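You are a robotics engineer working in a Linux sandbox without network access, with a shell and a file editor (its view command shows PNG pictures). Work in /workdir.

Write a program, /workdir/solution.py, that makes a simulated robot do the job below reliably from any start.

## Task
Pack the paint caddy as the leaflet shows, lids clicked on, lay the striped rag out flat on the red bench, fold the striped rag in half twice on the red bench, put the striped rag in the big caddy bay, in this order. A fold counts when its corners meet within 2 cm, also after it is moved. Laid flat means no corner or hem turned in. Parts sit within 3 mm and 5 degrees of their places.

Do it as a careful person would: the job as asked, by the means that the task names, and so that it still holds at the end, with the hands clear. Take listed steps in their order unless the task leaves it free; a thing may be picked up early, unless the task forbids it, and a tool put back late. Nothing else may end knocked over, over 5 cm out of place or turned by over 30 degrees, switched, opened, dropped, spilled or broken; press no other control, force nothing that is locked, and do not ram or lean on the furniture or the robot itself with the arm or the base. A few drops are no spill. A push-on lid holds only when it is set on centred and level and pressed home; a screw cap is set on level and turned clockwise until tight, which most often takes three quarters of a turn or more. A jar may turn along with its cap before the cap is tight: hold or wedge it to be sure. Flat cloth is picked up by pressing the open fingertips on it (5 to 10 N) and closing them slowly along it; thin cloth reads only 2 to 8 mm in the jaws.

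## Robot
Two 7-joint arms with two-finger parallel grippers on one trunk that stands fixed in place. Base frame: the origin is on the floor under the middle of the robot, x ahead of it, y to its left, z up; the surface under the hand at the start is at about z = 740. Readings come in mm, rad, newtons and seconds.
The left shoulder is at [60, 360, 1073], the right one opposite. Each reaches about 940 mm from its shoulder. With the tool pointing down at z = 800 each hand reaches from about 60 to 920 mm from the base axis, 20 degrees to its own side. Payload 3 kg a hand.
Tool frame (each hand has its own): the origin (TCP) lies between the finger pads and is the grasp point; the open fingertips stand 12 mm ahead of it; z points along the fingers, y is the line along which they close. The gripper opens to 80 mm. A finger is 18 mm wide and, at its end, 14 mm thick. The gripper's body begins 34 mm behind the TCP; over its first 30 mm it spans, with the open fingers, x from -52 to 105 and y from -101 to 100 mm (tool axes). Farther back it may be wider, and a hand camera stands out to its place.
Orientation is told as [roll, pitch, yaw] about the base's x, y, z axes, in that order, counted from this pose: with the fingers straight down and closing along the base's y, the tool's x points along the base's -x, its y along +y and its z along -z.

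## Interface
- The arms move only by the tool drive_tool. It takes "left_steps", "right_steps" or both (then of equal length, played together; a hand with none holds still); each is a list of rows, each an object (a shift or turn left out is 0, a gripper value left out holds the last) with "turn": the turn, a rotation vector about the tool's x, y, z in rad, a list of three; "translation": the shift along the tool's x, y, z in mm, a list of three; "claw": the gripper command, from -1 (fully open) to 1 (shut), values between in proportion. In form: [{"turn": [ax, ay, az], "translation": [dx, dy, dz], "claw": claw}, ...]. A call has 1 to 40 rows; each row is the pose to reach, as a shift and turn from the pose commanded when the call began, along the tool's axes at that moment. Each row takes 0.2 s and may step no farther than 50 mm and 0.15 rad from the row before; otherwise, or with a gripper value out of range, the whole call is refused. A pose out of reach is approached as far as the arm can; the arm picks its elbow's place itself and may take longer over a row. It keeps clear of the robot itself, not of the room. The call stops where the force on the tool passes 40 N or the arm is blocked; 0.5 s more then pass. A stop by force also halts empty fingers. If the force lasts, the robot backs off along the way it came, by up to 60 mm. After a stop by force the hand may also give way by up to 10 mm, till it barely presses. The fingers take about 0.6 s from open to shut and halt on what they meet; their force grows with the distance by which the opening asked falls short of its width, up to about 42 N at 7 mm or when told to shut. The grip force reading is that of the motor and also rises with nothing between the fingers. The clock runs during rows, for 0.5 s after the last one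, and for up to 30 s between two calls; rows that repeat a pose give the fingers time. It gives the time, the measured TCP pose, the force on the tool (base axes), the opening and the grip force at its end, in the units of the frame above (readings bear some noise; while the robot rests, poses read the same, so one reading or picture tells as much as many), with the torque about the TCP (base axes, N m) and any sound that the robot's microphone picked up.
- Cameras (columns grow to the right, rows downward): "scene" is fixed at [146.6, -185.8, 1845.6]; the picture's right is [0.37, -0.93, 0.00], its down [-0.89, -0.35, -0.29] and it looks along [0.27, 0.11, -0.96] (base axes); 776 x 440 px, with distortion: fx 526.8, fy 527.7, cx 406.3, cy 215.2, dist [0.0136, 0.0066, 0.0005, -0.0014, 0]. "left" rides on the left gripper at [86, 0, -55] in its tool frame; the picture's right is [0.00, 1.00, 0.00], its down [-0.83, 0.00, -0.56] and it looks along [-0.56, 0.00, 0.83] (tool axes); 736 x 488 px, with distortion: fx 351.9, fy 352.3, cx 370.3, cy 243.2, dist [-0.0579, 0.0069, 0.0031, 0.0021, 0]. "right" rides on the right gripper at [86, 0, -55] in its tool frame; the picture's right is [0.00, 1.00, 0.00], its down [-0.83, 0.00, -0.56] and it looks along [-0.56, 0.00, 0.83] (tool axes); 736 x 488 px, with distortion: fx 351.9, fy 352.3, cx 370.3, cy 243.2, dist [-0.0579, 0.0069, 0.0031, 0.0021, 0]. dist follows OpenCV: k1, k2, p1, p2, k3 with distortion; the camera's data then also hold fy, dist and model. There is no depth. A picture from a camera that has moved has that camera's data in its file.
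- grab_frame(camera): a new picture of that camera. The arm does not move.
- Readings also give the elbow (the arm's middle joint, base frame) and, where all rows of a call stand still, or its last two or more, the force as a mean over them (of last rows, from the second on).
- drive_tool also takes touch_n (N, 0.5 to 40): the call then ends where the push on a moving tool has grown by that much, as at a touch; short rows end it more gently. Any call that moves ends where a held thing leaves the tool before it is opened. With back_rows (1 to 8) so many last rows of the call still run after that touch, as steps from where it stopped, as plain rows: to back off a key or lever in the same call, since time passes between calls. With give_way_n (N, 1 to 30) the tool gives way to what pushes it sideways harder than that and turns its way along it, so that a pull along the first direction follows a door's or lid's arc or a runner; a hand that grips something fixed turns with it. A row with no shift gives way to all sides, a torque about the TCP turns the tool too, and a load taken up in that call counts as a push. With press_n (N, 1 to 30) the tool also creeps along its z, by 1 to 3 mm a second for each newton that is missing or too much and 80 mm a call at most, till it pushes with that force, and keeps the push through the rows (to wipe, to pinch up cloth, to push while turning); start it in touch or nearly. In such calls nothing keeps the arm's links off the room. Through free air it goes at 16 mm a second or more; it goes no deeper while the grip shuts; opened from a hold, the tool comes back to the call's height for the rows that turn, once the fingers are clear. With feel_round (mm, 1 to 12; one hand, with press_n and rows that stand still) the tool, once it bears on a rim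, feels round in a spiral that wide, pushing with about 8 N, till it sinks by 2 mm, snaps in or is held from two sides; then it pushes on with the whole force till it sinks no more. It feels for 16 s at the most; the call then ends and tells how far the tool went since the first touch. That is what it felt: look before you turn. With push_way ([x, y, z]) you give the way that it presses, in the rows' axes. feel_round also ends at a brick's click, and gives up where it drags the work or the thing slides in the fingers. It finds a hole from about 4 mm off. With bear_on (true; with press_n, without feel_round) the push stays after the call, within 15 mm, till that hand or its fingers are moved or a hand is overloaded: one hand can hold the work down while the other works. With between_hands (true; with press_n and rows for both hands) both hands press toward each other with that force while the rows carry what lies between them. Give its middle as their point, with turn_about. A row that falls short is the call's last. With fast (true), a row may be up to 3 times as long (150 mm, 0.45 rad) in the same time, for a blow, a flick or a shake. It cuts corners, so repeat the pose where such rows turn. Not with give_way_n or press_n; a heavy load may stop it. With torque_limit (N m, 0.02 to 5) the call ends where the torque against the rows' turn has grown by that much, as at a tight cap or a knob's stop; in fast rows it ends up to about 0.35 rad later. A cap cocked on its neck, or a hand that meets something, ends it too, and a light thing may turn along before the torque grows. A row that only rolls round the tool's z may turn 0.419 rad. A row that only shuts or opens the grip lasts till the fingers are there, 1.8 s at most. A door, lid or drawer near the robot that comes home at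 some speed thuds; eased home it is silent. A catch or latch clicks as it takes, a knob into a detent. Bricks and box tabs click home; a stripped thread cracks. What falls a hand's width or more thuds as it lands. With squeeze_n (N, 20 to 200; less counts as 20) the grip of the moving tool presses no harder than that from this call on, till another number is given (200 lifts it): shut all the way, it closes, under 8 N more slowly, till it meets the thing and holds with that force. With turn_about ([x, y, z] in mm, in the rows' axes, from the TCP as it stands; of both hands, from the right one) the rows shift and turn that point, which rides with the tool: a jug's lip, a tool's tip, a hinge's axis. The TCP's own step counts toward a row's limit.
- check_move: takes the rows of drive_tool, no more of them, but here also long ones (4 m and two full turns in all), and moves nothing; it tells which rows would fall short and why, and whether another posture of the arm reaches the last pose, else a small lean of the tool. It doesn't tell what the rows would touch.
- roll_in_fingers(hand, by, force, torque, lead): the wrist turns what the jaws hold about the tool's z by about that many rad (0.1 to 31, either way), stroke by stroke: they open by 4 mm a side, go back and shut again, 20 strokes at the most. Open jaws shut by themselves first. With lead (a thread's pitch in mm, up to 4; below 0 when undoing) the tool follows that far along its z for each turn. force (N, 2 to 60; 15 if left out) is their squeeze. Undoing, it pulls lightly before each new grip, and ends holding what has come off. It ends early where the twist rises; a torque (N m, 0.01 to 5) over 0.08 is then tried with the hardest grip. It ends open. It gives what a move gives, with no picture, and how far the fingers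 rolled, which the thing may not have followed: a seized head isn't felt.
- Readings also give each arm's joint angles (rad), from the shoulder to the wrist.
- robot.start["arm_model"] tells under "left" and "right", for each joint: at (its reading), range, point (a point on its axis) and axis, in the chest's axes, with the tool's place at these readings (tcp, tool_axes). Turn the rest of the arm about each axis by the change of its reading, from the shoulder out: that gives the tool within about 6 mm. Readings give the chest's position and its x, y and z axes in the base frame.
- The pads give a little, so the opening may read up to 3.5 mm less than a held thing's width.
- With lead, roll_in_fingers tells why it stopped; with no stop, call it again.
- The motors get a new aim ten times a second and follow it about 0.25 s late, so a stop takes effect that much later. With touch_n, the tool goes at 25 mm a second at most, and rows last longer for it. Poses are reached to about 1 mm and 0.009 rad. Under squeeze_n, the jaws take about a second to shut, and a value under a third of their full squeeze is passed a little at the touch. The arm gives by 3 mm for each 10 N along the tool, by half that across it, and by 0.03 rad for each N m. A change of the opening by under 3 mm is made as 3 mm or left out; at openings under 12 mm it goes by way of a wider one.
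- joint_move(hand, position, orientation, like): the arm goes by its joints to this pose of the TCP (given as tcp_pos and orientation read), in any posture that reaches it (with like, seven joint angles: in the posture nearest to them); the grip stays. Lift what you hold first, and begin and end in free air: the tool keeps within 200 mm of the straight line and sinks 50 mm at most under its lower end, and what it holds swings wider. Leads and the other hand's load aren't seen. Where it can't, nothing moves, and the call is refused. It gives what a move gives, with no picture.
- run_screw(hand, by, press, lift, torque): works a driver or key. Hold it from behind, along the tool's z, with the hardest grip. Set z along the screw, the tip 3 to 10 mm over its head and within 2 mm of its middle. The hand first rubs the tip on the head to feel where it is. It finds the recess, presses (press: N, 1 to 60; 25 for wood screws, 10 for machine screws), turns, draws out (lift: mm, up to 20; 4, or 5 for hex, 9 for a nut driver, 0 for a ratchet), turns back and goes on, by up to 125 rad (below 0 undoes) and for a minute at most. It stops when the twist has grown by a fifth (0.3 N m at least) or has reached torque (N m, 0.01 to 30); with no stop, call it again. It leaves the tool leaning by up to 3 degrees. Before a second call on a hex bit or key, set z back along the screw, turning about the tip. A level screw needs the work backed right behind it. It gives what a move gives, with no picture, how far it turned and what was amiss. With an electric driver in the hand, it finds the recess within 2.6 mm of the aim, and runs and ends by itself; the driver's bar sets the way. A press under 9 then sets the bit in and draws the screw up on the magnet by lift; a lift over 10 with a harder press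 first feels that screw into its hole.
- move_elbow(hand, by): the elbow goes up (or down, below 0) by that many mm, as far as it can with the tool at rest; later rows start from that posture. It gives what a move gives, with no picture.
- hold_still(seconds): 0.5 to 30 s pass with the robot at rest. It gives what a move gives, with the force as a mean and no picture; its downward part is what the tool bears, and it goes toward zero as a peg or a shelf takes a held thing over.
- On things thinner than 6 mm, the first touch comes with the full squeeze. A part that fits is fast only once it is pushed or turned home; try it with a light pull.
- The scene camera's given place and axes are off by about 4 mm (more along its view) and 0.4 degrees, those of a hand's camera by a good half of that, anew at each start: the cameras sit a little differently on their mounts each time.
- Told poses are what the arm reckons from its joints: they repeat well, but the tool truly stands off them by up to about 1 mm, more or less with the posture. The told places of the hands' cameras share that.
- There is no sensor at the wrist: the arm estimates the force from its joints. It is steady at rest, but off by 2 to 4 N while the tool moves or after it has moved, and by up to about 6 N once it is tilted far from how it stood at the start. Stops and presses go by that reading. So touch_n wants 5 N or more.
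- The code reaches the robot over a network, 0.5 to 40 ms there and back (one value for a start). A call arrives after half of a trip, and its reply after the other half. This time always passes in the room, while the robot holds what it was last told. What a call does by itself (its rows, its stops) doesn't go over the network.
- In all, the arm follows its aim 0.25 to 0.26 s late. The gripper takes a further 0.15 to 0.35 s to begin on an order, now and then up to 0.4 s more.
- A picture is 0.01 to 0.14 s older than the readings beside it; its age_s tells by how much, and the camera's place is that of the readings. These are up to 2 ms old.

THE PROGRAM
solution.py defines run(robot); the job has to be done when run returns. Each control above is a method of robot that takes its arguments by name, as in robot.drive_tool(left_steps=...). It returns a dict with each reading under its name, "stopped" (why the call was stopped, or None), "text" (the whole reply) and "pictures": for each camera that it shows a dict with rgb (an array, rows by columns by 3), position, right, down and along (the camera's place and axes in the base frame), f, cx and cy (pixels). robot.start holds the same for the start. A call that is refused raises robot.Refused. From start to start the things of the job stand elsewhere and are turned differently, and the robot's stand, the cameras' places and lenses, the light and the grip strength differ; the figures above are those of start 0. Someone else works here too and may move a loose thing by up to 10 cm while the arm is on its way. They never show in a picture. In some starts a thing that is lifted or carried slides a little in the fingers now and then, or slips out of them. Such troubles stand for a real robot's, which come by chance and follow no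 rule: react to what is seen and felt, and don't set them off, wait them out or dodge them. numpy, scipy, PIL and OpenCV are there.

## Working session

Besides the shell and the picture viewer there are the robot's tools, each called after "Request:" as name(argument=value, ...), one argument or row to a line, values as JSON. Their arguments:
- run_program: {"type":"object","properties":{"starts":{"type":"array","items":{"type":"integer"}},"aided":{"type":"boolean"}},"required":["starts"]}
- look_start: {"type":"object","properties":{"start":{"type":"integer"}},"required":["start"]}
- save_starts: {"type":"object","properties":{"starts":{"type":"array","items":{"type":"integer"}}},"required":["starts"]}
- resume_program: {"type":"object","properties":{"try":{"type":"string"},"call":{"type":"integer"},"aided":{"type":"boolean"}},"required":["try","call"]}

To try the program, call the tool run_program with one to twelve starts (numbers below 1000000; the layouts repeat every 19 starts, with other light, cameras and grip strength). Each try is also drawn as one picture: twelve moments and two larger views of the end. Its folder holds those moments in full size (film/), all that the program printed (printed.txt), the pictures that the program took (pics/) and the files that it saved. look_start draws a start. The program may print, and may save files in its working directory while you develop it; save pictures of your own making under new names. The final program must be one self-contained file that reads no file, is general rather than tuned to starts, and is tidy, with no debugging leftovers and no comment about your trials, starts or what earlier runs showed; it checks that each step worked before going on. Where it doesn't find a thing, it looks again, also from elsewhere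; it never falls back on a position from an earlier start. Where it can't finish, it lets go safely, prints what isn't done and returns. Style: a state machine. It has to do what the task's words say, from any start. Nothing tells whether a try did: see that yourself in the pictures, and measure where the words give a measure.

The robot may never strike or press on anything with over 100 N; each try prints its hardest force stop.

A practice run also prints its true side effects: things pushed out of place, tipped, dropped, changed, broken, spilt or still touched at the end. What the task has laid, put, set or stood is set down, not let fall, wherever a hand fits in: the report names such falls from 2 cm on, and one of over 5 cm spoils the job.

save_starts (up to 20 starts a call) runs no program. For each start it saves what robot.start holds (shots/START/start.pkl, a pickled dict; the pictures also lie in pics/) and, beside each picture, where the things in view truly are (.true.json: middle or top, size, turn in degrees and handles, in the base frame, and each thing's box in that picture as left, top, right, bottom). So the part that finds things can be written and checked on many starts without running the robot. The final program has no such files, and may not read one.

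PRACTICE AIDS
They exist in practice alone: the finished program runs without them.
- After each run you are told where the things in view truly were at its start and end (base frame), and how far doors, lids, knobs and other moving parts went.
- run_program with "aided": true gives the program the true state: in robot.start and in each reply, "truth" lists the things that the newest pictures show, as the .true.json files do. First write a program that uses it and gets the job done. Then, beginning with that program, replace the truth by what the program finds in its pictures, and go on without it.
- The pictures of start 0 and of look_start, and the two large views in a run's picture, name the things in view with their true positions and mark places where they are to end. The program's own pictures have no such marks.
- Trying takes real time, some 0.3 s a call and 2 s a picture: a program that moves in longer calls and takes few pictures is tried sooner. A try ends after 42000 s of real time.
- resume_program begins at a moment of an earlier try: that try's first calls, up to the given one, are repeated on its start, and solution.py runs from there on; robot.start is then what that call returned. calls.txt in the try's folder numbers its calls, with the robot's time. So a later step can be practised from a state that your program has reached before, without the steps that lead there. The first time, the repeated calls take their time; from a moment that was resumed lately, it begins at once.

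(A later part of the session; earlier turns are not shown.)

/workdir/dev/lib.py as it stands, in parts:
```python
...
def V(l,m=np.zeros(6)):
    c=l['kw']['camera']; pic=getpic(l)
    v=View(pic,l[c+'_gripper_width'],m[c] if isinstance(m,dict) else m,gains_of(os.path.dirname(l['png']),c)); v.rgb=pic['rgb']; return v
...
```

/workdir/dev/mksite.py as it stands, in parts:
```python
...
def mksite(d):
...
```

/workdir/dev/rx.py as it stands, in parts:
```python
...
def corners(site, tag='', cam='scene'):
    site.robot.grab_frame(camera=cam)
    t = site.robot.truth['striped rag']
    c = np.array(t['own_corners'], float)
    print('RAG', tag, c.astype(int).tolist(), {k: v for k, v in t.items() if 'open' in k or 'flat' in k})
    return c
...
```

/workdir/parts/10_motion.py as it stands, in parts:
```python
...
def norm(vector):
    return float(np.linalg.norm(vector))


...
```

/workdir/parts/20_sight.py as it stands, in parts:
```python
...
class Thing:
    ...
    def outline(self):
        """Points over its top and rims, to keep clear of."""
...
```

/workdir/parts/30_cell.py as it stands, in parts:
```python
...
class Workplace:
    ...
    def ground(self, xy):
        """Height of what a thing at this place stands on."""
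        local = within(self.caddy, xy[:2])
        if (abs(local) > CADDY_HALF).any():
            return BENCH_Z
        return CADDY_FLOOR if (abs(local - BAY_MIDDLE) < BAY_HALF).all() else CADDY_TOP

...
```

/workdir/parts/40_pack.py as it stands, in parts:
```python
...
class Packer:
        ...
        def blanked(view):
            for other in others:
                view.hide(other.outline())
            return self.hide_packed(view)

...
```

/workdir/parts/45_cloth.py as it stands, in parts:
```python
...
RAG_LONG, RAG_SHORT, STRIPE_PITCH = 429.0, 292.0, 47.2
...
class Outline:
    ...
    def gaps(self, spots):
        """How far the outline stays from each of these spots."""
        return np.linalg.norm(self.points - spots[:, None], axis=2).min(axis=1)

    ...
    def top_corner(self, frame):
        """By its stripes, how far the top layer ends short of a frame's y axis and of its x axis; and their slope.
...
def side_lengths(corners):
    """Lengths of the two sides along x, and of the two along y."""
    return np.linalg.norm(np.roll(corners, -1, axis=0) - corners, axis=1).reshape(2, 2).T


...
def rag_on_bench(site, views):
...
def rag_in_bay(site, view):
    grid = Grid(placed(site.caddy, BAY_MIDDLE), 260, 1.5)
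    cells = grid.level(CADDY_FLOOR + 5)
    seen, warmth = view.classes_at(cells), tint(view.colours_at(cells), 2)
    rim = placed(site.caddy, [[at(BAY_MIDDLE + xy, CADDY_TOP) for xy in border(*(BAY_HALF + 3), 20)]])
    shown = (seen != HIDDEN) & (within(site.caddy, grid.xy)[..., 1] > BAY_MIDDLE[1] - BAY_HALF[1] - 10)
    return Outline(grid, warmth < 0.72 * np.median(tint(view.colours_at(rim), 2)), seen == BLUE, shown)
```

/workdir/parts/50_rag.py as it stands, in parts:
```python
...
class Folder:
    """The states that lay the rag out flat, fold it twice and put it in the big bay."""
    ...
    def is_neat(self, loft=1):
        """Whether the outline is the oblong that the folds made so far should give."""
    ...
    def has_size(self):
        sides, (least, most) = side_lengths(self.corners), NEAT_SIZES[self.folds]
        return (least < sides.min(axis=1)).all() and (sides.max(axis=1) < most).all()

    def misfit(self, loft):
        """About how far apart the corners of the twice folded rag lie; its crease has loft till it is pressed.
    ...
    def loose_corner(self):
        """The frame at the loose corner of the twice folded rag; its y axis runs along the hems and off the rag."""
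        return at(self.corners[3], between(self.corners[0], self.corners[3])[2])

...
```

```bash
cd /workdir; for s in 285 288; do echo == $s; grep -v '^$' runs/067_start$s/printed.txt | awk '{ if ($2=="s:") printf "%s:%s ", $1, $3; else print "\n" $0 }' | cut -c1-2500 | tail -30; done; echo; echo == 293; awk '{ if ($2=="s:") printf "%s:%s ", $1, $3; else print "\n" $0 }' runs/067_start293/printed.txt | sed 's/[0-9]*:READ_RAG //g' | cut -c1-3500 | tail -20
```

```text
== 285
0:SURVEY 30:CHOOSE 30:PICK 40:SET_DOWN 51:PICK 60:SEAT_POT 70:CHOOSE 70:PICK 78:SEAT_POT 88:CHOOSE 88:PICK 96:SEAT_POT 106:CHOOSE 106:PICK 112:SET_DOWN 120:PICK 129:SEAT_POT 138:CHOOSE 138:PICK 145:FIT_LID 178:CHOOSE 178:PICK 185:FIT_LID 193:CHOOSE 193:PICK 199:FIT_LID 
Setback: the blue lid does not click on
232:RECOVER 233:SET_DOWN 242:PICK 247:FIT_LID 
Setback: the blue lid does not click on
279:RECOVER 280:SET_DOWN 289:PICK 294:FIT_LID 
Setback: the blue lid does not click on
352:RECOVER 353:SET_DOWN 362:PICK 368:FIT_LID 381:CHOOSE 381:PICK 388:SET_DOWN 396:PICK 404:FIT_LID 416:CHOOSE 416:PICK 426:LAY_BRUSH 436:TRIM_BRUSH 437:CHOOSE 437:CHECK_CADDY 439:READ_RAG 448:HANG_RAG 478:SPAN_RAG 507:READ_RAG 524:SPREAD_RAG 565:READ_RAG 569:SMOOTH_RAG 597:READ_RAG 610:SPREAD_RAG 647:READ_RAG 650:SMOOTH_RAG 678:READ_RAG 681:FOLD_ONCE 725:READ_RAG 734:FOLD_TWICE 774:READ_RAG 778:UNCURL_RAG 795:READ_RAG 797:STOW_RAG 797:TURN_RAG 808:READ_RAG 811:STOW_RAG 857:CHECK_BAY 859:CENTRE_RAG 868:CHECK_BAY 
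Done: the caddy is packed, and the rag lies folded in its big bay.
== 288
0:SURVEY 27:CHOOSE 27:PICK 36:SET_DOWN 44:PICK 53:SEAT_POT 61:CHOOSE 61:PICK 68:SET_DOWN 77:PICK 85:SEAT_POT 94:CHOOSE 94:PICK 103:SET_DOWN 111:PICK 120:SEAT_POT 128:CHOOSE 128:PICK 135:SET_DOWN 144:PICK 153:SEAT_POT 161:CHOOSE 161:PICK 168:FIT_LID 178:CHOOSE 178:PICK 186:FIT_LID 197:CHOOSE 197:PICK 204:FIT_LID 215:CHOOSE 215:PICK 221:SET_DOWN 229:PICK 237:FIT_LID 246:CHOOSE 246:PICK 252:LAY_BRUSH 259:TRIM_BRUSH 268:CHOOSE 268:CHECK_CADDY 270:READ_RAG 275:HANG_RAG 301:SPAN_RAG 329:READ_RAG 345:SPREAD_RAG 381:READ_RAG 398:SPREAD_RAG 435:READ_RAG 450:SPREAD_RAG 487:READ_RAG 504:SPREAD_RAG 544:READ_RAG 548:HANG_RAG 579:SPAN_RAG 608:READ_RAG 625:SPREAD_RAG 664:READ_RAG 668:SMOOTH_RAG 695:READ_RAG 709:SPREAD_RAG 746:READ_RAG 749:SMOOTH_RAG 776:READ_RAG 790:SPREAD_RAG 824:READ_RAG 828:SMOOTH_RAG 855:READ_RAG 869:SPREAD_RAG 905:READ_RAG 908:SMOOTH_RAG 936:READ_RAG 940:HANG_RAG 968:SPAN_RAG 996:READ_RAG 1012:SPREAD_RAG 1052:READ_RAG 1055:SMOOTH_RAG 1083:READ_RAG 1096:SPREAD_RAG 1131:READ_RAG 1145:SPREAD_RAG 1184:READ_RAG 1187:SMOOTH_RAG 1214:READ_RAG 1228:SPREAD_RAG 1262:READ_RAG 1266:HANG_RAG 1293:SPAN_RAG 1319:READ_RAG 1334:SPREAD_RAG 
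Setback: the rag is not in the left hand
1346:RECOVER 1361:READ_RAG 1371:HANG_RAG 1408:HANG_RAG 1444:HANG_RAG 1483:HANG_RAG 1517:SPAN_RAG 1540:READ_RAG 1558:SPREAD_RAG 
Setback: a hand fell short of its aim
1586:RECOVER 1593:READ_RAG 1615:SPREAD_RAG 1653:READ_RAG 1657:SMOOTH_RAG 1685:READ_RAG 1700:SPREAD_RAG 
Setback: the move was stopped (stopped in row 5 (right hand): the held thing left the tool; the commanded pose is now the measured one)
1710:RECOVER 1726:READ_RAG 1736:HANG_RAG 1769:SPAN_RAG 1795:READ_RAG 1810:SPREAD_RAG 1850:READ_RAG 1854:SMOOTH_RAG 1882:READ_RAG 1896:SPREAD_RAG 1934:READ_RAG 1938:SMOOTH_RAG 1965:READ_RAG 1980:SPREAD_RAG 2018:READ_RAG 2025:SMOOTH_RAG 2054:READ_RAG 2072:SPREAD_RAG 2109:READ_RAG 2113:SMOOTH_RAG 
Setback: the move was stopped (stopped in row 1 (left hand): the force on the tool passed its limit at 52 N (the readings are from after the stop); the commanded pose is now the measured one)
2120:RECOVER 2121:READ_RAG 2130:FOLD_ONCE 2176:READ_RAG 2184:FOLD_TWICE 2224:READ_RAG 2228:UNCURL_RAG 2244:READ_RAG 2247:STOW_RAG 2247:TURN_RAG 2257:READ_RAG 2261:STOW_RAG 2264:HANG_RAG 2298:HANG_RAG 2337:HANG_RAG 2371:SPAN_RAG 2400:READ_RAG 2417:SPREAD_RAG 2461:READ_RAG 2466:SMOOTH_RAG 2494:READ_RAG 2498:FOLD_ONCE 2543:READ_RAG 2548:FOLD_TWICE 2589:READ_RAG 2593:UNCURL_RAG 2612:READ_RAG 2614:STOW_RAG 2614:TURN_RAG 2624:READ_RAG 2628:STOW_RAG 2631:HANG_RAG 2660:HANG_RAG 2695:HANG_RAG 2727:SPAN_RAG 2750:READ_RAG 2766:SPREAD_RAG 2807:READ_RAG 2811:SMOOTH_RAG 2838:READ_RAG 2853:SPREAD_RAG 2889:READ_RAG 2893:SMOOTH_RAG 2921:READ_RAG 2924:FOLD_ONCE 2968:READ_RAG 2976:FOLD_TWICE 3017:READ_RAG 3021:UNCURL_RAG 3038:READ_RAG 3040:STOW_RAG 3040:TURN_RAG 3051:READ_RAG 3054:STOW_RAG 3056:UNCURL_RAG 3072:READ_RAG 3074:STOW_RAG 
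Setback: the move was stopped (stopped in row 7 (right hand): the force on the tool passed its limit at 40 N (the readings are from after the stop); the commanded pose is now the measured one)
3101:RECOVER 3106:READ_RAG 3114:STOW_RAG 3118:HANG_RAG 3146:SPAN_RAG 3169:READ_RAG 3186:SPREAD_RAG 3223:READ_RAG 3227:SMOOTH_RAG 3256:READ_RAG 3258:FOLD_ONCE 3306:READ_RAG 3315:FOLD_TWICE 3354:READ_RAG 3358:UNCURL_RAG 3374:READ_RAG 3376:STOW_RAG 3376:TURN_RAG 3386:READ_RAG 3389:STOW_RAG 3393:HANG_RAG 3416:SPAN_RAG 
Setback: the move was stopped (stopped in row 4 (right hand): the held thing left the tool; the commanded pose is now the measured one)
3436:RECOVER 3453:READ_RAG 3463:HANG_RAG 3496:HANG_RAG 3531:SPAN_RAG 3561:READ_RAG 3575:SPREAD_RAG 
Setback: a hand fell short of its aim
3602:RECOVER 3610:READ_RAG 3631:SPREAD_RAG 3670:READ_RAG 3674:SMOOTH_RAG 3702:READ_RAG 3704:FOLD_ONCE 3749:READ_RAG 3754:FOLD_TWICE 3795:READ_RAG 3799:UNCURL_RAG 3815:READ_RAG 3817:STOW_RAG 3817:TURN_RAG 3828:READ_RAG 3831:STOW_RAG 3875:CHECK_BAY 3877:CENTRE_RAG 3887:CHECK_BAY 3915:READ_RAG 3919:HANG_RAG 3955:HANG_RAG 3987:SPAN_RAG 4016:READ_RAG 4031:SPREAD_RAG 4072:READ_RAG 4086:SPREAD_RAG 4122:READ_RAG 4126:SMOOTH_RAG 4154:READ_RAG 4168:SPREAD_RAG 4205:READ_RAG 4209:SMOOTH_RAG 4236:READ_RAG 4239:FOLD_ONCE 4282:READ_RAG 4291:FOLD_TWICE 4332:READ_RAG 4335:UNCURL_RAG 4352:READ_RAG 4354:STOW_RAG 4354:TURN_RAG 4364:READ_RAG 4368:STOW_RAG 4400:CHECK_BAY 4404:UNCURL_RAG 4421:CHECK_BAY 4425:UNCURL_RAG 4442:CHECK_BAY 
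Done: the caddy is packed, and the rag lies folded in its big bay.

== 293
0:SURVEY 29:CHOOSE 29:PICK 39:SET_DOWN 48:PICK 56:SEAT_POT 65:CHOOSE 65:PICK 72:SET_DOWN 81:PICK 89:SEAT_POT 98:CHOOSE 98:PICK 105:SET_DOWN 114:PICK 123:SEAT_POT 132:CHOOSE 132:PICK 140:SET_DOWN 150:PICK 158:SEAT_POT 167:CHOOSE 167:PICK 173:FIT_LID 184:CHOOSE 184:PICK 191:FIT_LID 202:CHOOSE 202:PICK 209:SET_DOWN 217:PICK 225:FIT_LID 235:CHOOSE 235:PICK 241:SET_DOWN 250:PICK 257:FIT_LID 266:CHOOSE 266:PICK 275:LAY_BRUSH 285:TRIM_BRUSH 286:CHOOSE 286:CHECK_CADDY 300:HANG_RAG 329:HANG_RAG 362:SPAN_RAG 412:SPREAD_RAG 457:SMOOTH_RAG 502:SPREAD_RAG 544:SMOOTH_RAG 590:SPREAD_RAG 636:SMOOTH_RAG 669:FOLD_ONCE 721:FOLD_TWICE 721:DRAW_RAG 737:FOLD_TWICE 737:DRAW_RAG 753:FOLD_TWICE 802:UNCURL_RAG 826:STOW_RAG 826:TURN_RAG 842:STOW_RAG 844:UNCURL_RAG 862:STOW_RAG 864:UNCURL_RAG 883:STOW_RAG 887:HANG_RAG 
Setback: the move was stopped (stopped in row 13 (left hand): the held thing left the tool; the commanded pose is now the measured one)
900:RECOVER 911:HANG_RAG 942:SPAN_RAG 991:SPREAD_RAG 1034:SMOOTH_RAG 1080:SPREAD_RAG 1123:SMOOTH_RAG 1171:SPREAD_RAG 
Setback: the move was stopped (stopped in row 4 (left hand): the held thing left the tool; the commanded pose is now the measured one)
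1181:RECOVER 1206:HANG_RAG 1238:SPAN_RAG 1276:HANG_RAG 1306:SPAN_RAG 1340:HANG_RAG 1370:SPAN_RAG 1420:SPREAD_RAG 1477:SPREAD_RAG 
Setback: a hand fell short of its aim
1503:RECOVER 1535:SPREAD_RAG 1581:SMOOTH_RAG 1614:FOLD_ONCE 1665:HANG_RAG 1695:SPAN_RAG 1742:SPREAD_RAG 1787:SMOOTH_RAG 1832:SPREAD_RAG 1879:SMOOTH_RAG 1912:FOLD_ONCE 1970:FOLD_TWICE 2018:UNCURL_RAG 2042:STOW_RAG 2042:TURN_RAG 2057:STOW_RAG 2138:CHECK_BAY 2171:HANG_RAG 2205:HANG_RAG 2236:SPAN_RAG 2282:SPREAD_RAG 
Setback: the rag's edge does not come taut
2299:RECOVER 2324:HANG_RAG 2359:SPAN_RAG 2399:HANG_RAG 2432:SPAN_RAG 2480:SPREAD_RAG 2538:SPREAD_RAG 2600:SPREAD_RAG 2640:SMOOTH_RAG 2670:FOLD_ONCE 2721:FOLD_TWICE 2721:DRAW_RAG 2737:FOLD_TWICE 2785:UNCURL_RAG 2810:HANG_RAG 
Setback: the rag is not in the left hand
2819:RECOVER 2837:HANG_RAG 2868:HANG_RAG 2903:SPAN_RAG 2948:SPREAD_RAG 
Setback: a hand fell short of its aim
2975:RECOVER 3005:SPREAD_RAG 3045:SMOOTH_RAG 3090:SPREAD_RAG 3132:SMOOTH_RAG 3164:FOLD_ONCE 3220:FOLD_TWICE 3220:DRAW_RAG 3236:FOLD_TWICE 3284:UNCURL_RAG 3308:HANG_RAG 
Setback: the move was stopped (stopped in row 3 (left hand): the held thing left the tool; the commanded pose is now the measured one)
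3327:RECOVER 3351:HANG_RAG 3384:HANG_RAG 3419:HANG_RAG 3458:HANG_RAG 3490:SPAN_RAG 3532:HANG_RAG 3562:HANG_RAG 3598:SPAN_RAG 3648:SPREAD_RAG 3707:SPREAD_RAG 3759:SMOOTH_RAG 3794:FOLD_ONCE 3851:FOLD_TWICE 3851:DRAW_RAG 3867:FOLD_TWICE 3926:UNCURL_RAG 3952:HANG_RAG 3978:SPAN_RAG 3983:HANG_RAG 4018:SPAN_RAG 4070:SPREAD_RAG 4113:SMOOTH_RAG 4157:SPREAD_RAG 4201:SMOOTH_RAG 4245:SPREAD_RAG 4290:SMOOTH_RAG 4338:SPREAD_RAG 4382:SMOOTH_RAG 4414:FOLD_ONCE 4466:FOLD_TWICE 4466:DRAW_RAG 4482:FOLD_TWICE 4482:DRAW_RAG 4498:FOLD_TWICE 4547:UNCURL_RAG 4572:HANG_RAG 4608:HANG_RAG 4641:SPAN_RAG 4690:SPREAD_RAG 4749:SPREAD_RAG 4790:SMOOTH_RAG 4821:HANG_RAG 4851:SPAN_RAG 4855:HANG_RAG 4890:SPAN_RAG 
Not done: the rag is not laid out flat; the rag is not folded once; the rag is not folded twice, corner on corner; the rag is not neatly in the big bay.
```

View /workdir/runs/067_start285/film.png

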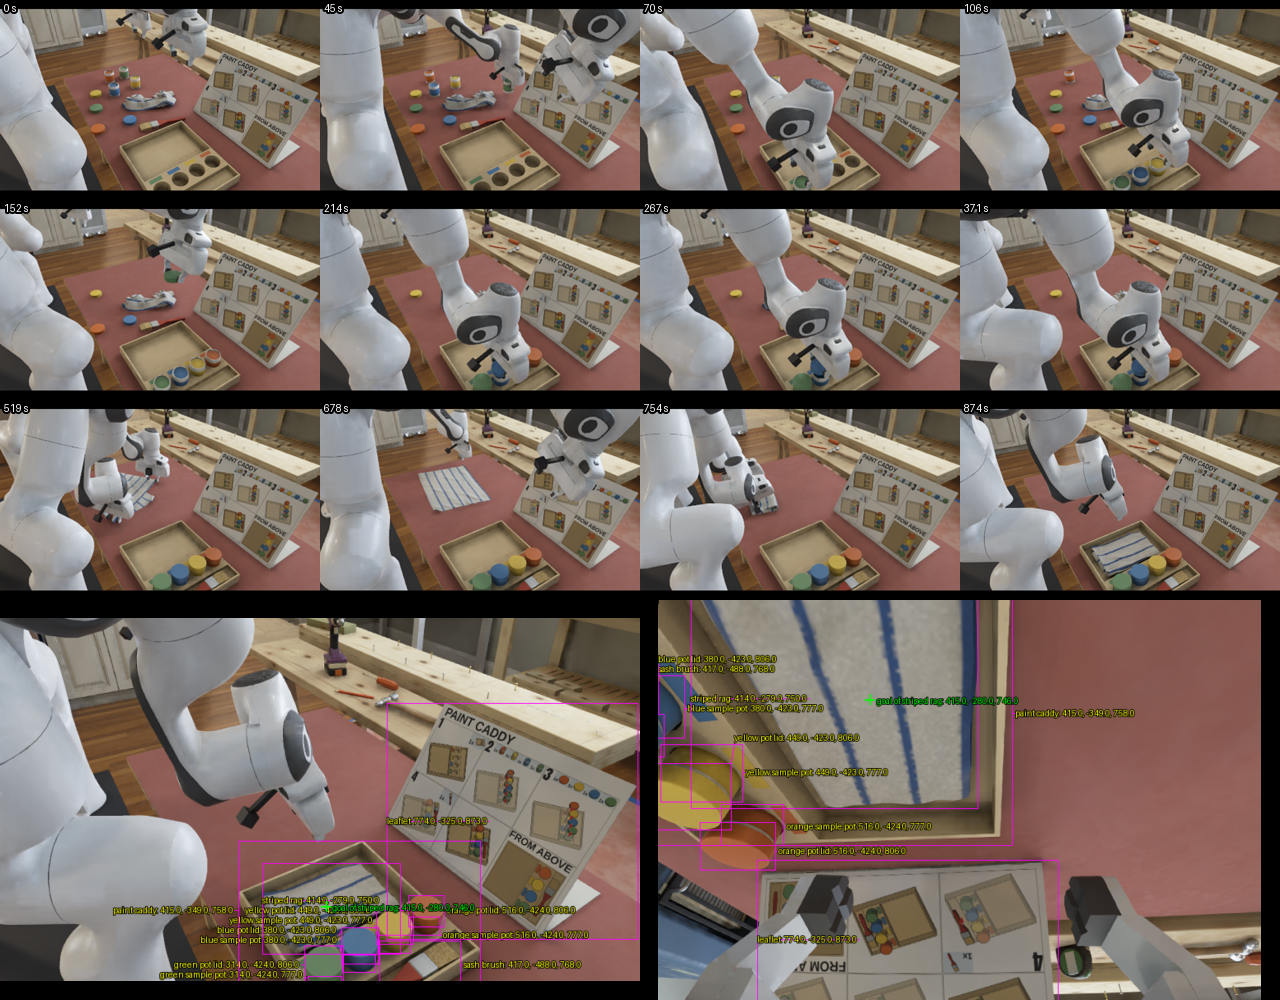

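```bash
cd /workdir; cat dev/t_gate.py; echo ------; cat dev/t_mend.py; echo ------; cat dev/s_end.py; echo -----; cat dev/s_fold.py; echo ----; cat dev/mksite.py; echo ----; cat dev/rl.py; cat dev/lib.py; ls data | sed 's/_start.*//' | sort | uniq -c
```

```text
from v_f2c import *
rows=[]
for s in pickle.load(open('/workdir/data/f2_all.pkl','rb')):
    if s['run'] not in ('042','059','041'): continue
    v=view(s)
    class Site: pass
    site=Site(); site.caddy=s['caddy']
    if s['where']=='bay': o=rag_in_bay(site,v)
    else:
        g=Grid(s['q'].mean(axis=0),200,2.0)
        m=np.zeros(g.xy.shape[:2],np.uint8); ij=((s['points']-g.origin)/2).round().astype(np.int32)[:,::-1]; cv2.fillPoly(m,[ij],1); m=m>0
        o=Outline(g,m,v.classes_at(g.level(743))==BLUE,m|~m)
    f=Folder.__new__(Folder); f.outline=o; f.folds=2; f.lifts=0; f.yaw=between(s['q'][0],s['q'][3])[2]; loft=int(s['where']!='bay')
    r=f.is_neat(loft); c=s['c']; d=c[:,None]-c
    print(s['run'],s['name'],s['where'],s['prev'][:6],r,round(f.misfit(loft),1),f.has_size(),'xy',round(np.linalg.norm(d[...,:2],axis=2).max()),'3d',round(np.linalg.norm(d,axis=2).max()))
------
from mksite import *
from multiprocessing import Pool
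def one(d):
    try: site,S=mksite(d)
    except Exception: return []
    G=[]
    for s,l in S:
        if not G or G[-1][0]!=s: G.append((s,[]))
        G[-1][1].append(l)
    out=[]
    for i,(s,ls) in enumerate(G):
        tag=None
        if s.startswith('READ_RAG') and i>1 and G[i-2][0].startswith('FOLD_TWICE') and G[i-1][0].startswith('READ_RAG'): tag='bench'
        if s.startswith('CHECK_BAY') and not (i+1<len(G) and G[i+1][0].startswith('CHECK_BAY')): tag='bay'
        if not tag: continue
        l=ls[0]; f=Folder(site); site.arms.reading=l; f.folds=2
        try:
            t=tr(l,'striped rag'); c=np.array(t['own_corners'],float)
            v=V(l,site.mounts)
            f.outline=rag_on_bench(site,[f.blanked('left',v)]) if tag=='bench' else rag_in_bay(site,v)
            yaws=[0.0,0.3] if tag=='bench' else [site.caddy[2]-math.pi/2]
            f.yaw=yaws[0]; neat=f.is_neat(int(tag=='bench'))
            z=c[:,2].max()-site.ground(f.outline.middle)
            out.append((d[-12:],l['n'],tag,bool(neat),bool(f.has_size()),round(float(f.misfit(int(tag=='bench'))),1),round(float(z)),round(float(np.linalg.norm((c[:,None]-c)[...,:2],axis=2).max())),round(float(np.linalg.norm(c[:,None]-c,axis=2).max())),f.outline.gaps(f.corners).round().astype(int).tolist(),np.round(f.outline.top_corner(f.loose_corner()),2).tolist()))
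        except Exception as e: out.append((d[-12:],l['n'],tag,False,False,99,0,0,0,repr(e)[:40]))
    return out
if __name__=='__main__':
    with Pool(2) as p: R=[r for x in p.map(one,sorted(glob.glob('/workdir/data/0[456][129]_start*'))) for r in x]
    for tag in ('bench','bay'):
        Q=[r for r in R if r[2]==tag]; print(tag,len(Q),'neat',sum(r[3] for r in Q))
        for r in sorted(Q,key=lambda r:r[5]):
            if not r[3] and r[5]<45: print(*r)
------
import numpy as np
C = {256: [[611,-211,761],[617,-215,747],[618,-214,749],[608,-208,755]],
257: [[568,-162,747],[567,-170,771],[570,-158,755],[570,-160,749]],
258: [[567,-211,752],[565,-206,755],[571,-209,756],[564,-212,750]],
259: [[623,-263,764],[616,-261,747],[620,-258,748],[623,-256,755]],
260: [[668,-65,747],[662,-63,766],[666,-54,754],[668,-65,753]],
261: [[623,-220,753],[618,-207,748],[615,-203,748],[616,-204,750]],
262: [[719,-71,764],[717,-72,749],[722,-70,752],[713,-64,757]],
263: [[662,-256,750],[670,-253,748],[671,-264,753],[667,-259,748]],
265: [[567,-152,750],[564,-166,749],[566,-161,747],[566,-170,753]],
266: [[512,-217,766],[507,-214,750],[519,-215,752],[516,-207,757]],
267: [[566,-161,750],[567,-157,757],[568,-158,758],[563,-163,747]]}
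for k, c in C.items():
    c = np.array(c, float); d = c[:, None] - c
    print(k, 'xy', np.linalg.norm(d[..., :2], axis=2).max().round(1), '3d', np.linalg.norm(d, axis=2).max().round(1), 'top', c[:,2].max()-746)
-----
import sys,glob,re,ast,numpy as np
np.set_printoptions(linewidth=200)
for d in sorted(glob.glob(f'/workdir/runs/{sys.argv[1]}_start*/'),key=lambda d:int(d.split('start')[1][:-1])):
    s=d.split('start')[1][:-1]; st=last=''; seq=''
    for line in open(d+'printed.txt'):
        if line.startswith('=='):
            st=line.split()[1]; seq+={'HANG_RAG':'h','SPAN_RAG':'n','SPREAD_RAG':'S','SMOOTH_RAG':'m','FOLD_ONCE':'1','FOLD_TWICE':'2','TURN_RAG':'t','UNCURL_RAG':'u','CHECK_BAY':'B','RECOVER':'!','CENTRE_RAG':'c','SEARCH':'?'}.get(st,''); t=line.split()[-1]
        if line.startswith('RAG mid'): mid=ast.literal_eval(re.search(r'\[\[.*?\]\]',line).group(0))
        m=re.match(r'RAG (stroked|uncurled|laid|final|taken \S+|mock\S*|bay\S*|staged) (\[\[.*?\]\])',line)
        if not m or (m.group(1)=='staged' and last=='staged'): continue
        last=m.group(1)
        c=np.array(ast.literal_eval(m.group(2)))
        if st=='FOLD_ONCE':
            top=np.array(mid)[:,2]>50; out=[]
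            for sg in (1,-1):
                k=c[:,1]*sg>0
                try: a,b=c[k&top][0],c[k&~top][0]; out.append(f'dx{a[0]-b[0]:4d} dy{a[1]-b[1]:4d} z{b[2]:3d}{a[2]:3d}')
                except IndexError: out.append('?')
            print(s,'F1 far',out[0],'| near',out[1]); order=np.array([ (0 if not t_ else 1) if y<0 else (3 if not t_ else 2) for t_,y in zip(top,c[:,1])]).argsort()
        else:
            c=c[order]; dd=c[:,None]-c
            print(s,'   ',m.group(1).ljust(22),'x',c[:,0]-c[0,0],'y',c[:,1]-c[0,1],'z',c[:,2],'xy',round(np.linalg.norm(dd[...,:2],axis=2).max()),'3d',round(np.linalg.norm(dd,axis=2).max()))
        continue
    print(s,'==',seq,t)
----
from lib import *
def mksite(d):
    f=d+'/site.pkl'
    S=states(d)
    site=fake_site(S[0][1]); site.packed=set(PARTS)
    if not os.path.exists(f):
        R=[l for s,l in S if s==S[0][0]]
        site.find_furniture([V(l) for l in R[:-6]])
        cal=lambda ls,c:max((calibrate([V(l) for l in ls],c,dp) for dp in (-8,0,8)),key=lambda r:r[2])
        fit={h:cal([l for l in R[-6:] if l['kw']['camera']==h],site.caddy) for h in HANDS}
        t=tr(next(l for s,l in S if s.startswith('READ_RAG')),'paint caddy'); c=np.array([*t.get('centre',t.get('top'))[:2],fit['right'][1][2]])
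        pickle.dump(dict(bench=site.bench,leaflet=site.leaflet,caddy=c,mounts={h:fit[h][0] for h in HANDS}),open(f,'wb'))
    site.__dict__.update(pickle.load(open(f,'rb')))
    return site,S
def outline_of(site,l):
    site.arms.reading=l; c=l['kw']['camera']; v=V(l,site.mounts)
    return rag_on_bench(site,[Folder(site).blanked(c,v)]),v
def code(d):
    s,_=mksite(d); a=lambda v:f'np.array({np.round(v,5).tolist()})'
    return f"""
def dev_site(robot):
    robot.start = robot.hold_still(seconds=0.5); site = Workplace(robot); site.packed = set(PARTS)
    site.bench, site.caddy, site.leaflet = {a(s.bench)}, {a(s.caddy)}, {a(s.leaflet)}
    site.mounts = dict(right={a(s.mounts['right'])}, left={a(s.mounts['left'])})
    site.gains = dict(right={a(gains_of(d+'/pics','right'))}, left={a(gains_of(d+'/pics','left'))})
    return site
"""
if __name__=='__main__':
    if len(sys.argv)==2: open('/workdir/dev/site.py.txt','w').write(code(sys.argv[1]))
    else:
        for d in sys.argv[1:]: mksite(d)
----
import pickle,glob,os,sys,json,cv2,numpy as np
def readlog(d):
    L=[]
    with open(d+'/log.pkl','rb') as f:
        while True:
            try: L.append(pickle.load(f))
            except EOFError: break
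    prev={}; known={}
    for l in L[::-1]: known.update({t['name']:t for t in l.get('truth') or []})
    for l in L:
        l['fresh']=[t['name'] for t in l.get('truth') or []]
        known.update({t['name']:t for t in l.get('truth') or []}); l['truth']=list(known.values())
    for l in L:
        if 'left_tcp_pos' in l: prev={k:v for k,v in l.items() if k.startswith(('left_','right_','time'))}
        else: l.update(prev)
    pics=sorted([p for p in glob.glob(d+'/pics/*.png') if not os.path.basename(p).startswith('000')],key=lambda p:int(os.path.basename(p).split('_')[0]))
    G=[l for l in L if l['call']=='grab_frame']
    for l,p in zip(G,pics[len(pics)-len(G):] if len(pics)>=len(G) else pics): l['png']=p
    return L
def getpic(l):
    c=l['kw']['camera']; d=dict(l['cams'][c]); d['rgb']=np.ascontiguousarray(cv2.imread(l['png'])[:,:,::-1]); return d
def tagged(d):
    tags=[l[4:].strip() for l in open(d+'/printed.txt') if l.startswith('PIC')]
    return list(zip(tags,[l for l in readlog(d) if l['call']=='grab_frame']))
def tr(l,n):
    return next((t for t in l.get('truth') or [] if t['name']==n),None)
def states(d):
    """pictures with the state they were taken in"""
    import re
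    st={}; cur=''
    for line in open(d+'/printed.txt'):
        if line.startswith('=='): cur=line[3:].strip()
        m=re.match(r'\s+#(\d+) ',line)
        if m: st[int(m.group(1))]=cur
    return [(st.get(l['n'],''),l) for l in readlog(d) if l['call']=='grab_frame']
import sys,time,collections,functools; sys.path.insert(0,'/workdir/dev')
from rl import *; from mont import mont
for _f in sorted(glob.glob('/workdir/parts/*.py')): exec(compile(open(_f).read(),_f,'exec'))
np.set_printoptions(precision=2,suppress=True,linewidth=200)
PAL=np.array([(0,0,0),(90,90,150),(0,0,255),(120,170,200),(255,255,255),(0,128,255),(0,255,255),(255,80,0),(0,200,0),(90,90,90)],np.uint8)
@functools.cache
def gains_of(d,c):
    f=sorted(p for p in glob.glob(f'{d}/*_{c}.png') if not os.path.basename(p).startswith('000'))[0]
    return white_balance(cv2.imread(f)[:,:,::-1])
def V(l,m=np.zeros(6)):
    c=l['kw']['camera']; pic=getpic(l)
    v=View(pic,l[c+'_gripper_width'],m[c] if isinstance(m,dict) else m,gains_of(os.path.dirname(l['png']),c)); v.rgb=pic['rgb']; return v
def both(v): return [v.rgb[::-1,::-1,::-1],PAL[v.classes][::-1,::-1]]
class Fake: pass
def fake_site(l):
    r=Fake(); r.start=l; return Workplace(r)
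     12 034
     12 041
     12 042
     12 059
     12 061
     12 062
     12 063
     12 066
      1 cal2.pkl
      1 cal2_old.pkl
      1 cal4.pkl
      1 cal5.pkl
      1 corners.pkl
      1 cu034.pkl
      1 f2_034.pkl
      1 f2_041.pkl
      1 f2_042.pkl
      1 f2_059.pkl
      1 f2_all.pkl
      1 hems2.pkl
      1 hems3.pkl
      1 pre.pkl
```

```bash
cd /workdir/dev; cat > t_all.py <<'EOF'
from mksite import *
from multiprocessing import Pool
def one(d):
    try: site,S=mksite(d)
    except Exception: return []
    G=[]
    for s,l in S:
        if not G or G[-1][0]!=s: G.append((s,[]))
        G[-1][1].append(l)
    out=[]; folds=0; cyc=0
    for i,(s,ls) in enumerate(G):
        name=s.split()[0] if s else ''
        if name=='FOLD_ONCE': folds=1; cyc+=1
        elif name=='FOLD_TWICE': folds=2
        elif name in ('HANG_RAG','SPAN_RAG','SPREAD_RAG'): folds=0
        if not folds or name not in ('READ_RAG','CHECK_BAY'): continue
        l=ls[0]; f=Folder(site); site.arms.reading=l; f.folds=folds
        try:
            if 'striped rag' not in l['fresh']: continue
            t=tr(l,'striped rag'); c=np.array(t['own_corners'],float)
            v=V(l,site.mounts); bay=name=='CHECK_BAY'
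            f.outline=rag_in_bay(site,v) if bay else rag_on_bench(site,[f.blanked('left',v)])
            if f.outline.area>(0.7,0.4)[folds-1]*RAG_LONG*RAG_SHORT: folds=0; continue
            f.yaw=site.caddy[2]-math.pi/2 if bay else 0.0
            if folds==2 and not bay:
                mid=c[:,:2].mean(axis=0)
                f.yaw=min((0.0,-math.pi/2,math.pi/2,math.pi),key=lambda y:norm(f.outline.corners(y)[3]-mid))
            loft=int(not bay); neat=bool(f.is_neat(loft))
            r=dict(d=os.path.basename(d),n=l['n'],cyc=cyc,folds=folds,bay=bay,neat=neat,size=bool(f.has_size()),c=c,q=f.corners,sides=side_lengths(f.corners),gaps=f.outline.gaps(f.corners),ground=site.ground(f.outline.middle),png=l['png'],l={k:l[k] for k in l if k!='truth'},mount=site.mounts[l['kw']['camera']])
            if folds==2: r.update(misfit=f.misfit(loft),top=f.outline.top_corner(f.loose_corner()),frame=f.loose_corner())
            out.append(r)
        except Exception as e: pass
    return out
if __name__=='__main__':
    with Pool(2) as p: R=[r for x in p.map(one,sorted(glob.glob('/workdir/data/0[456][1269]_start*')),chunksize=1) for r in x]
    pickle.dump(R,open('/workdir/data/all_folds.pkl','wb')); print(len(R))
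EOF
time python3 t_all.py
```

```text
588
real	0m51.321s
user	1m13.586s
sys	0m11.451s
```

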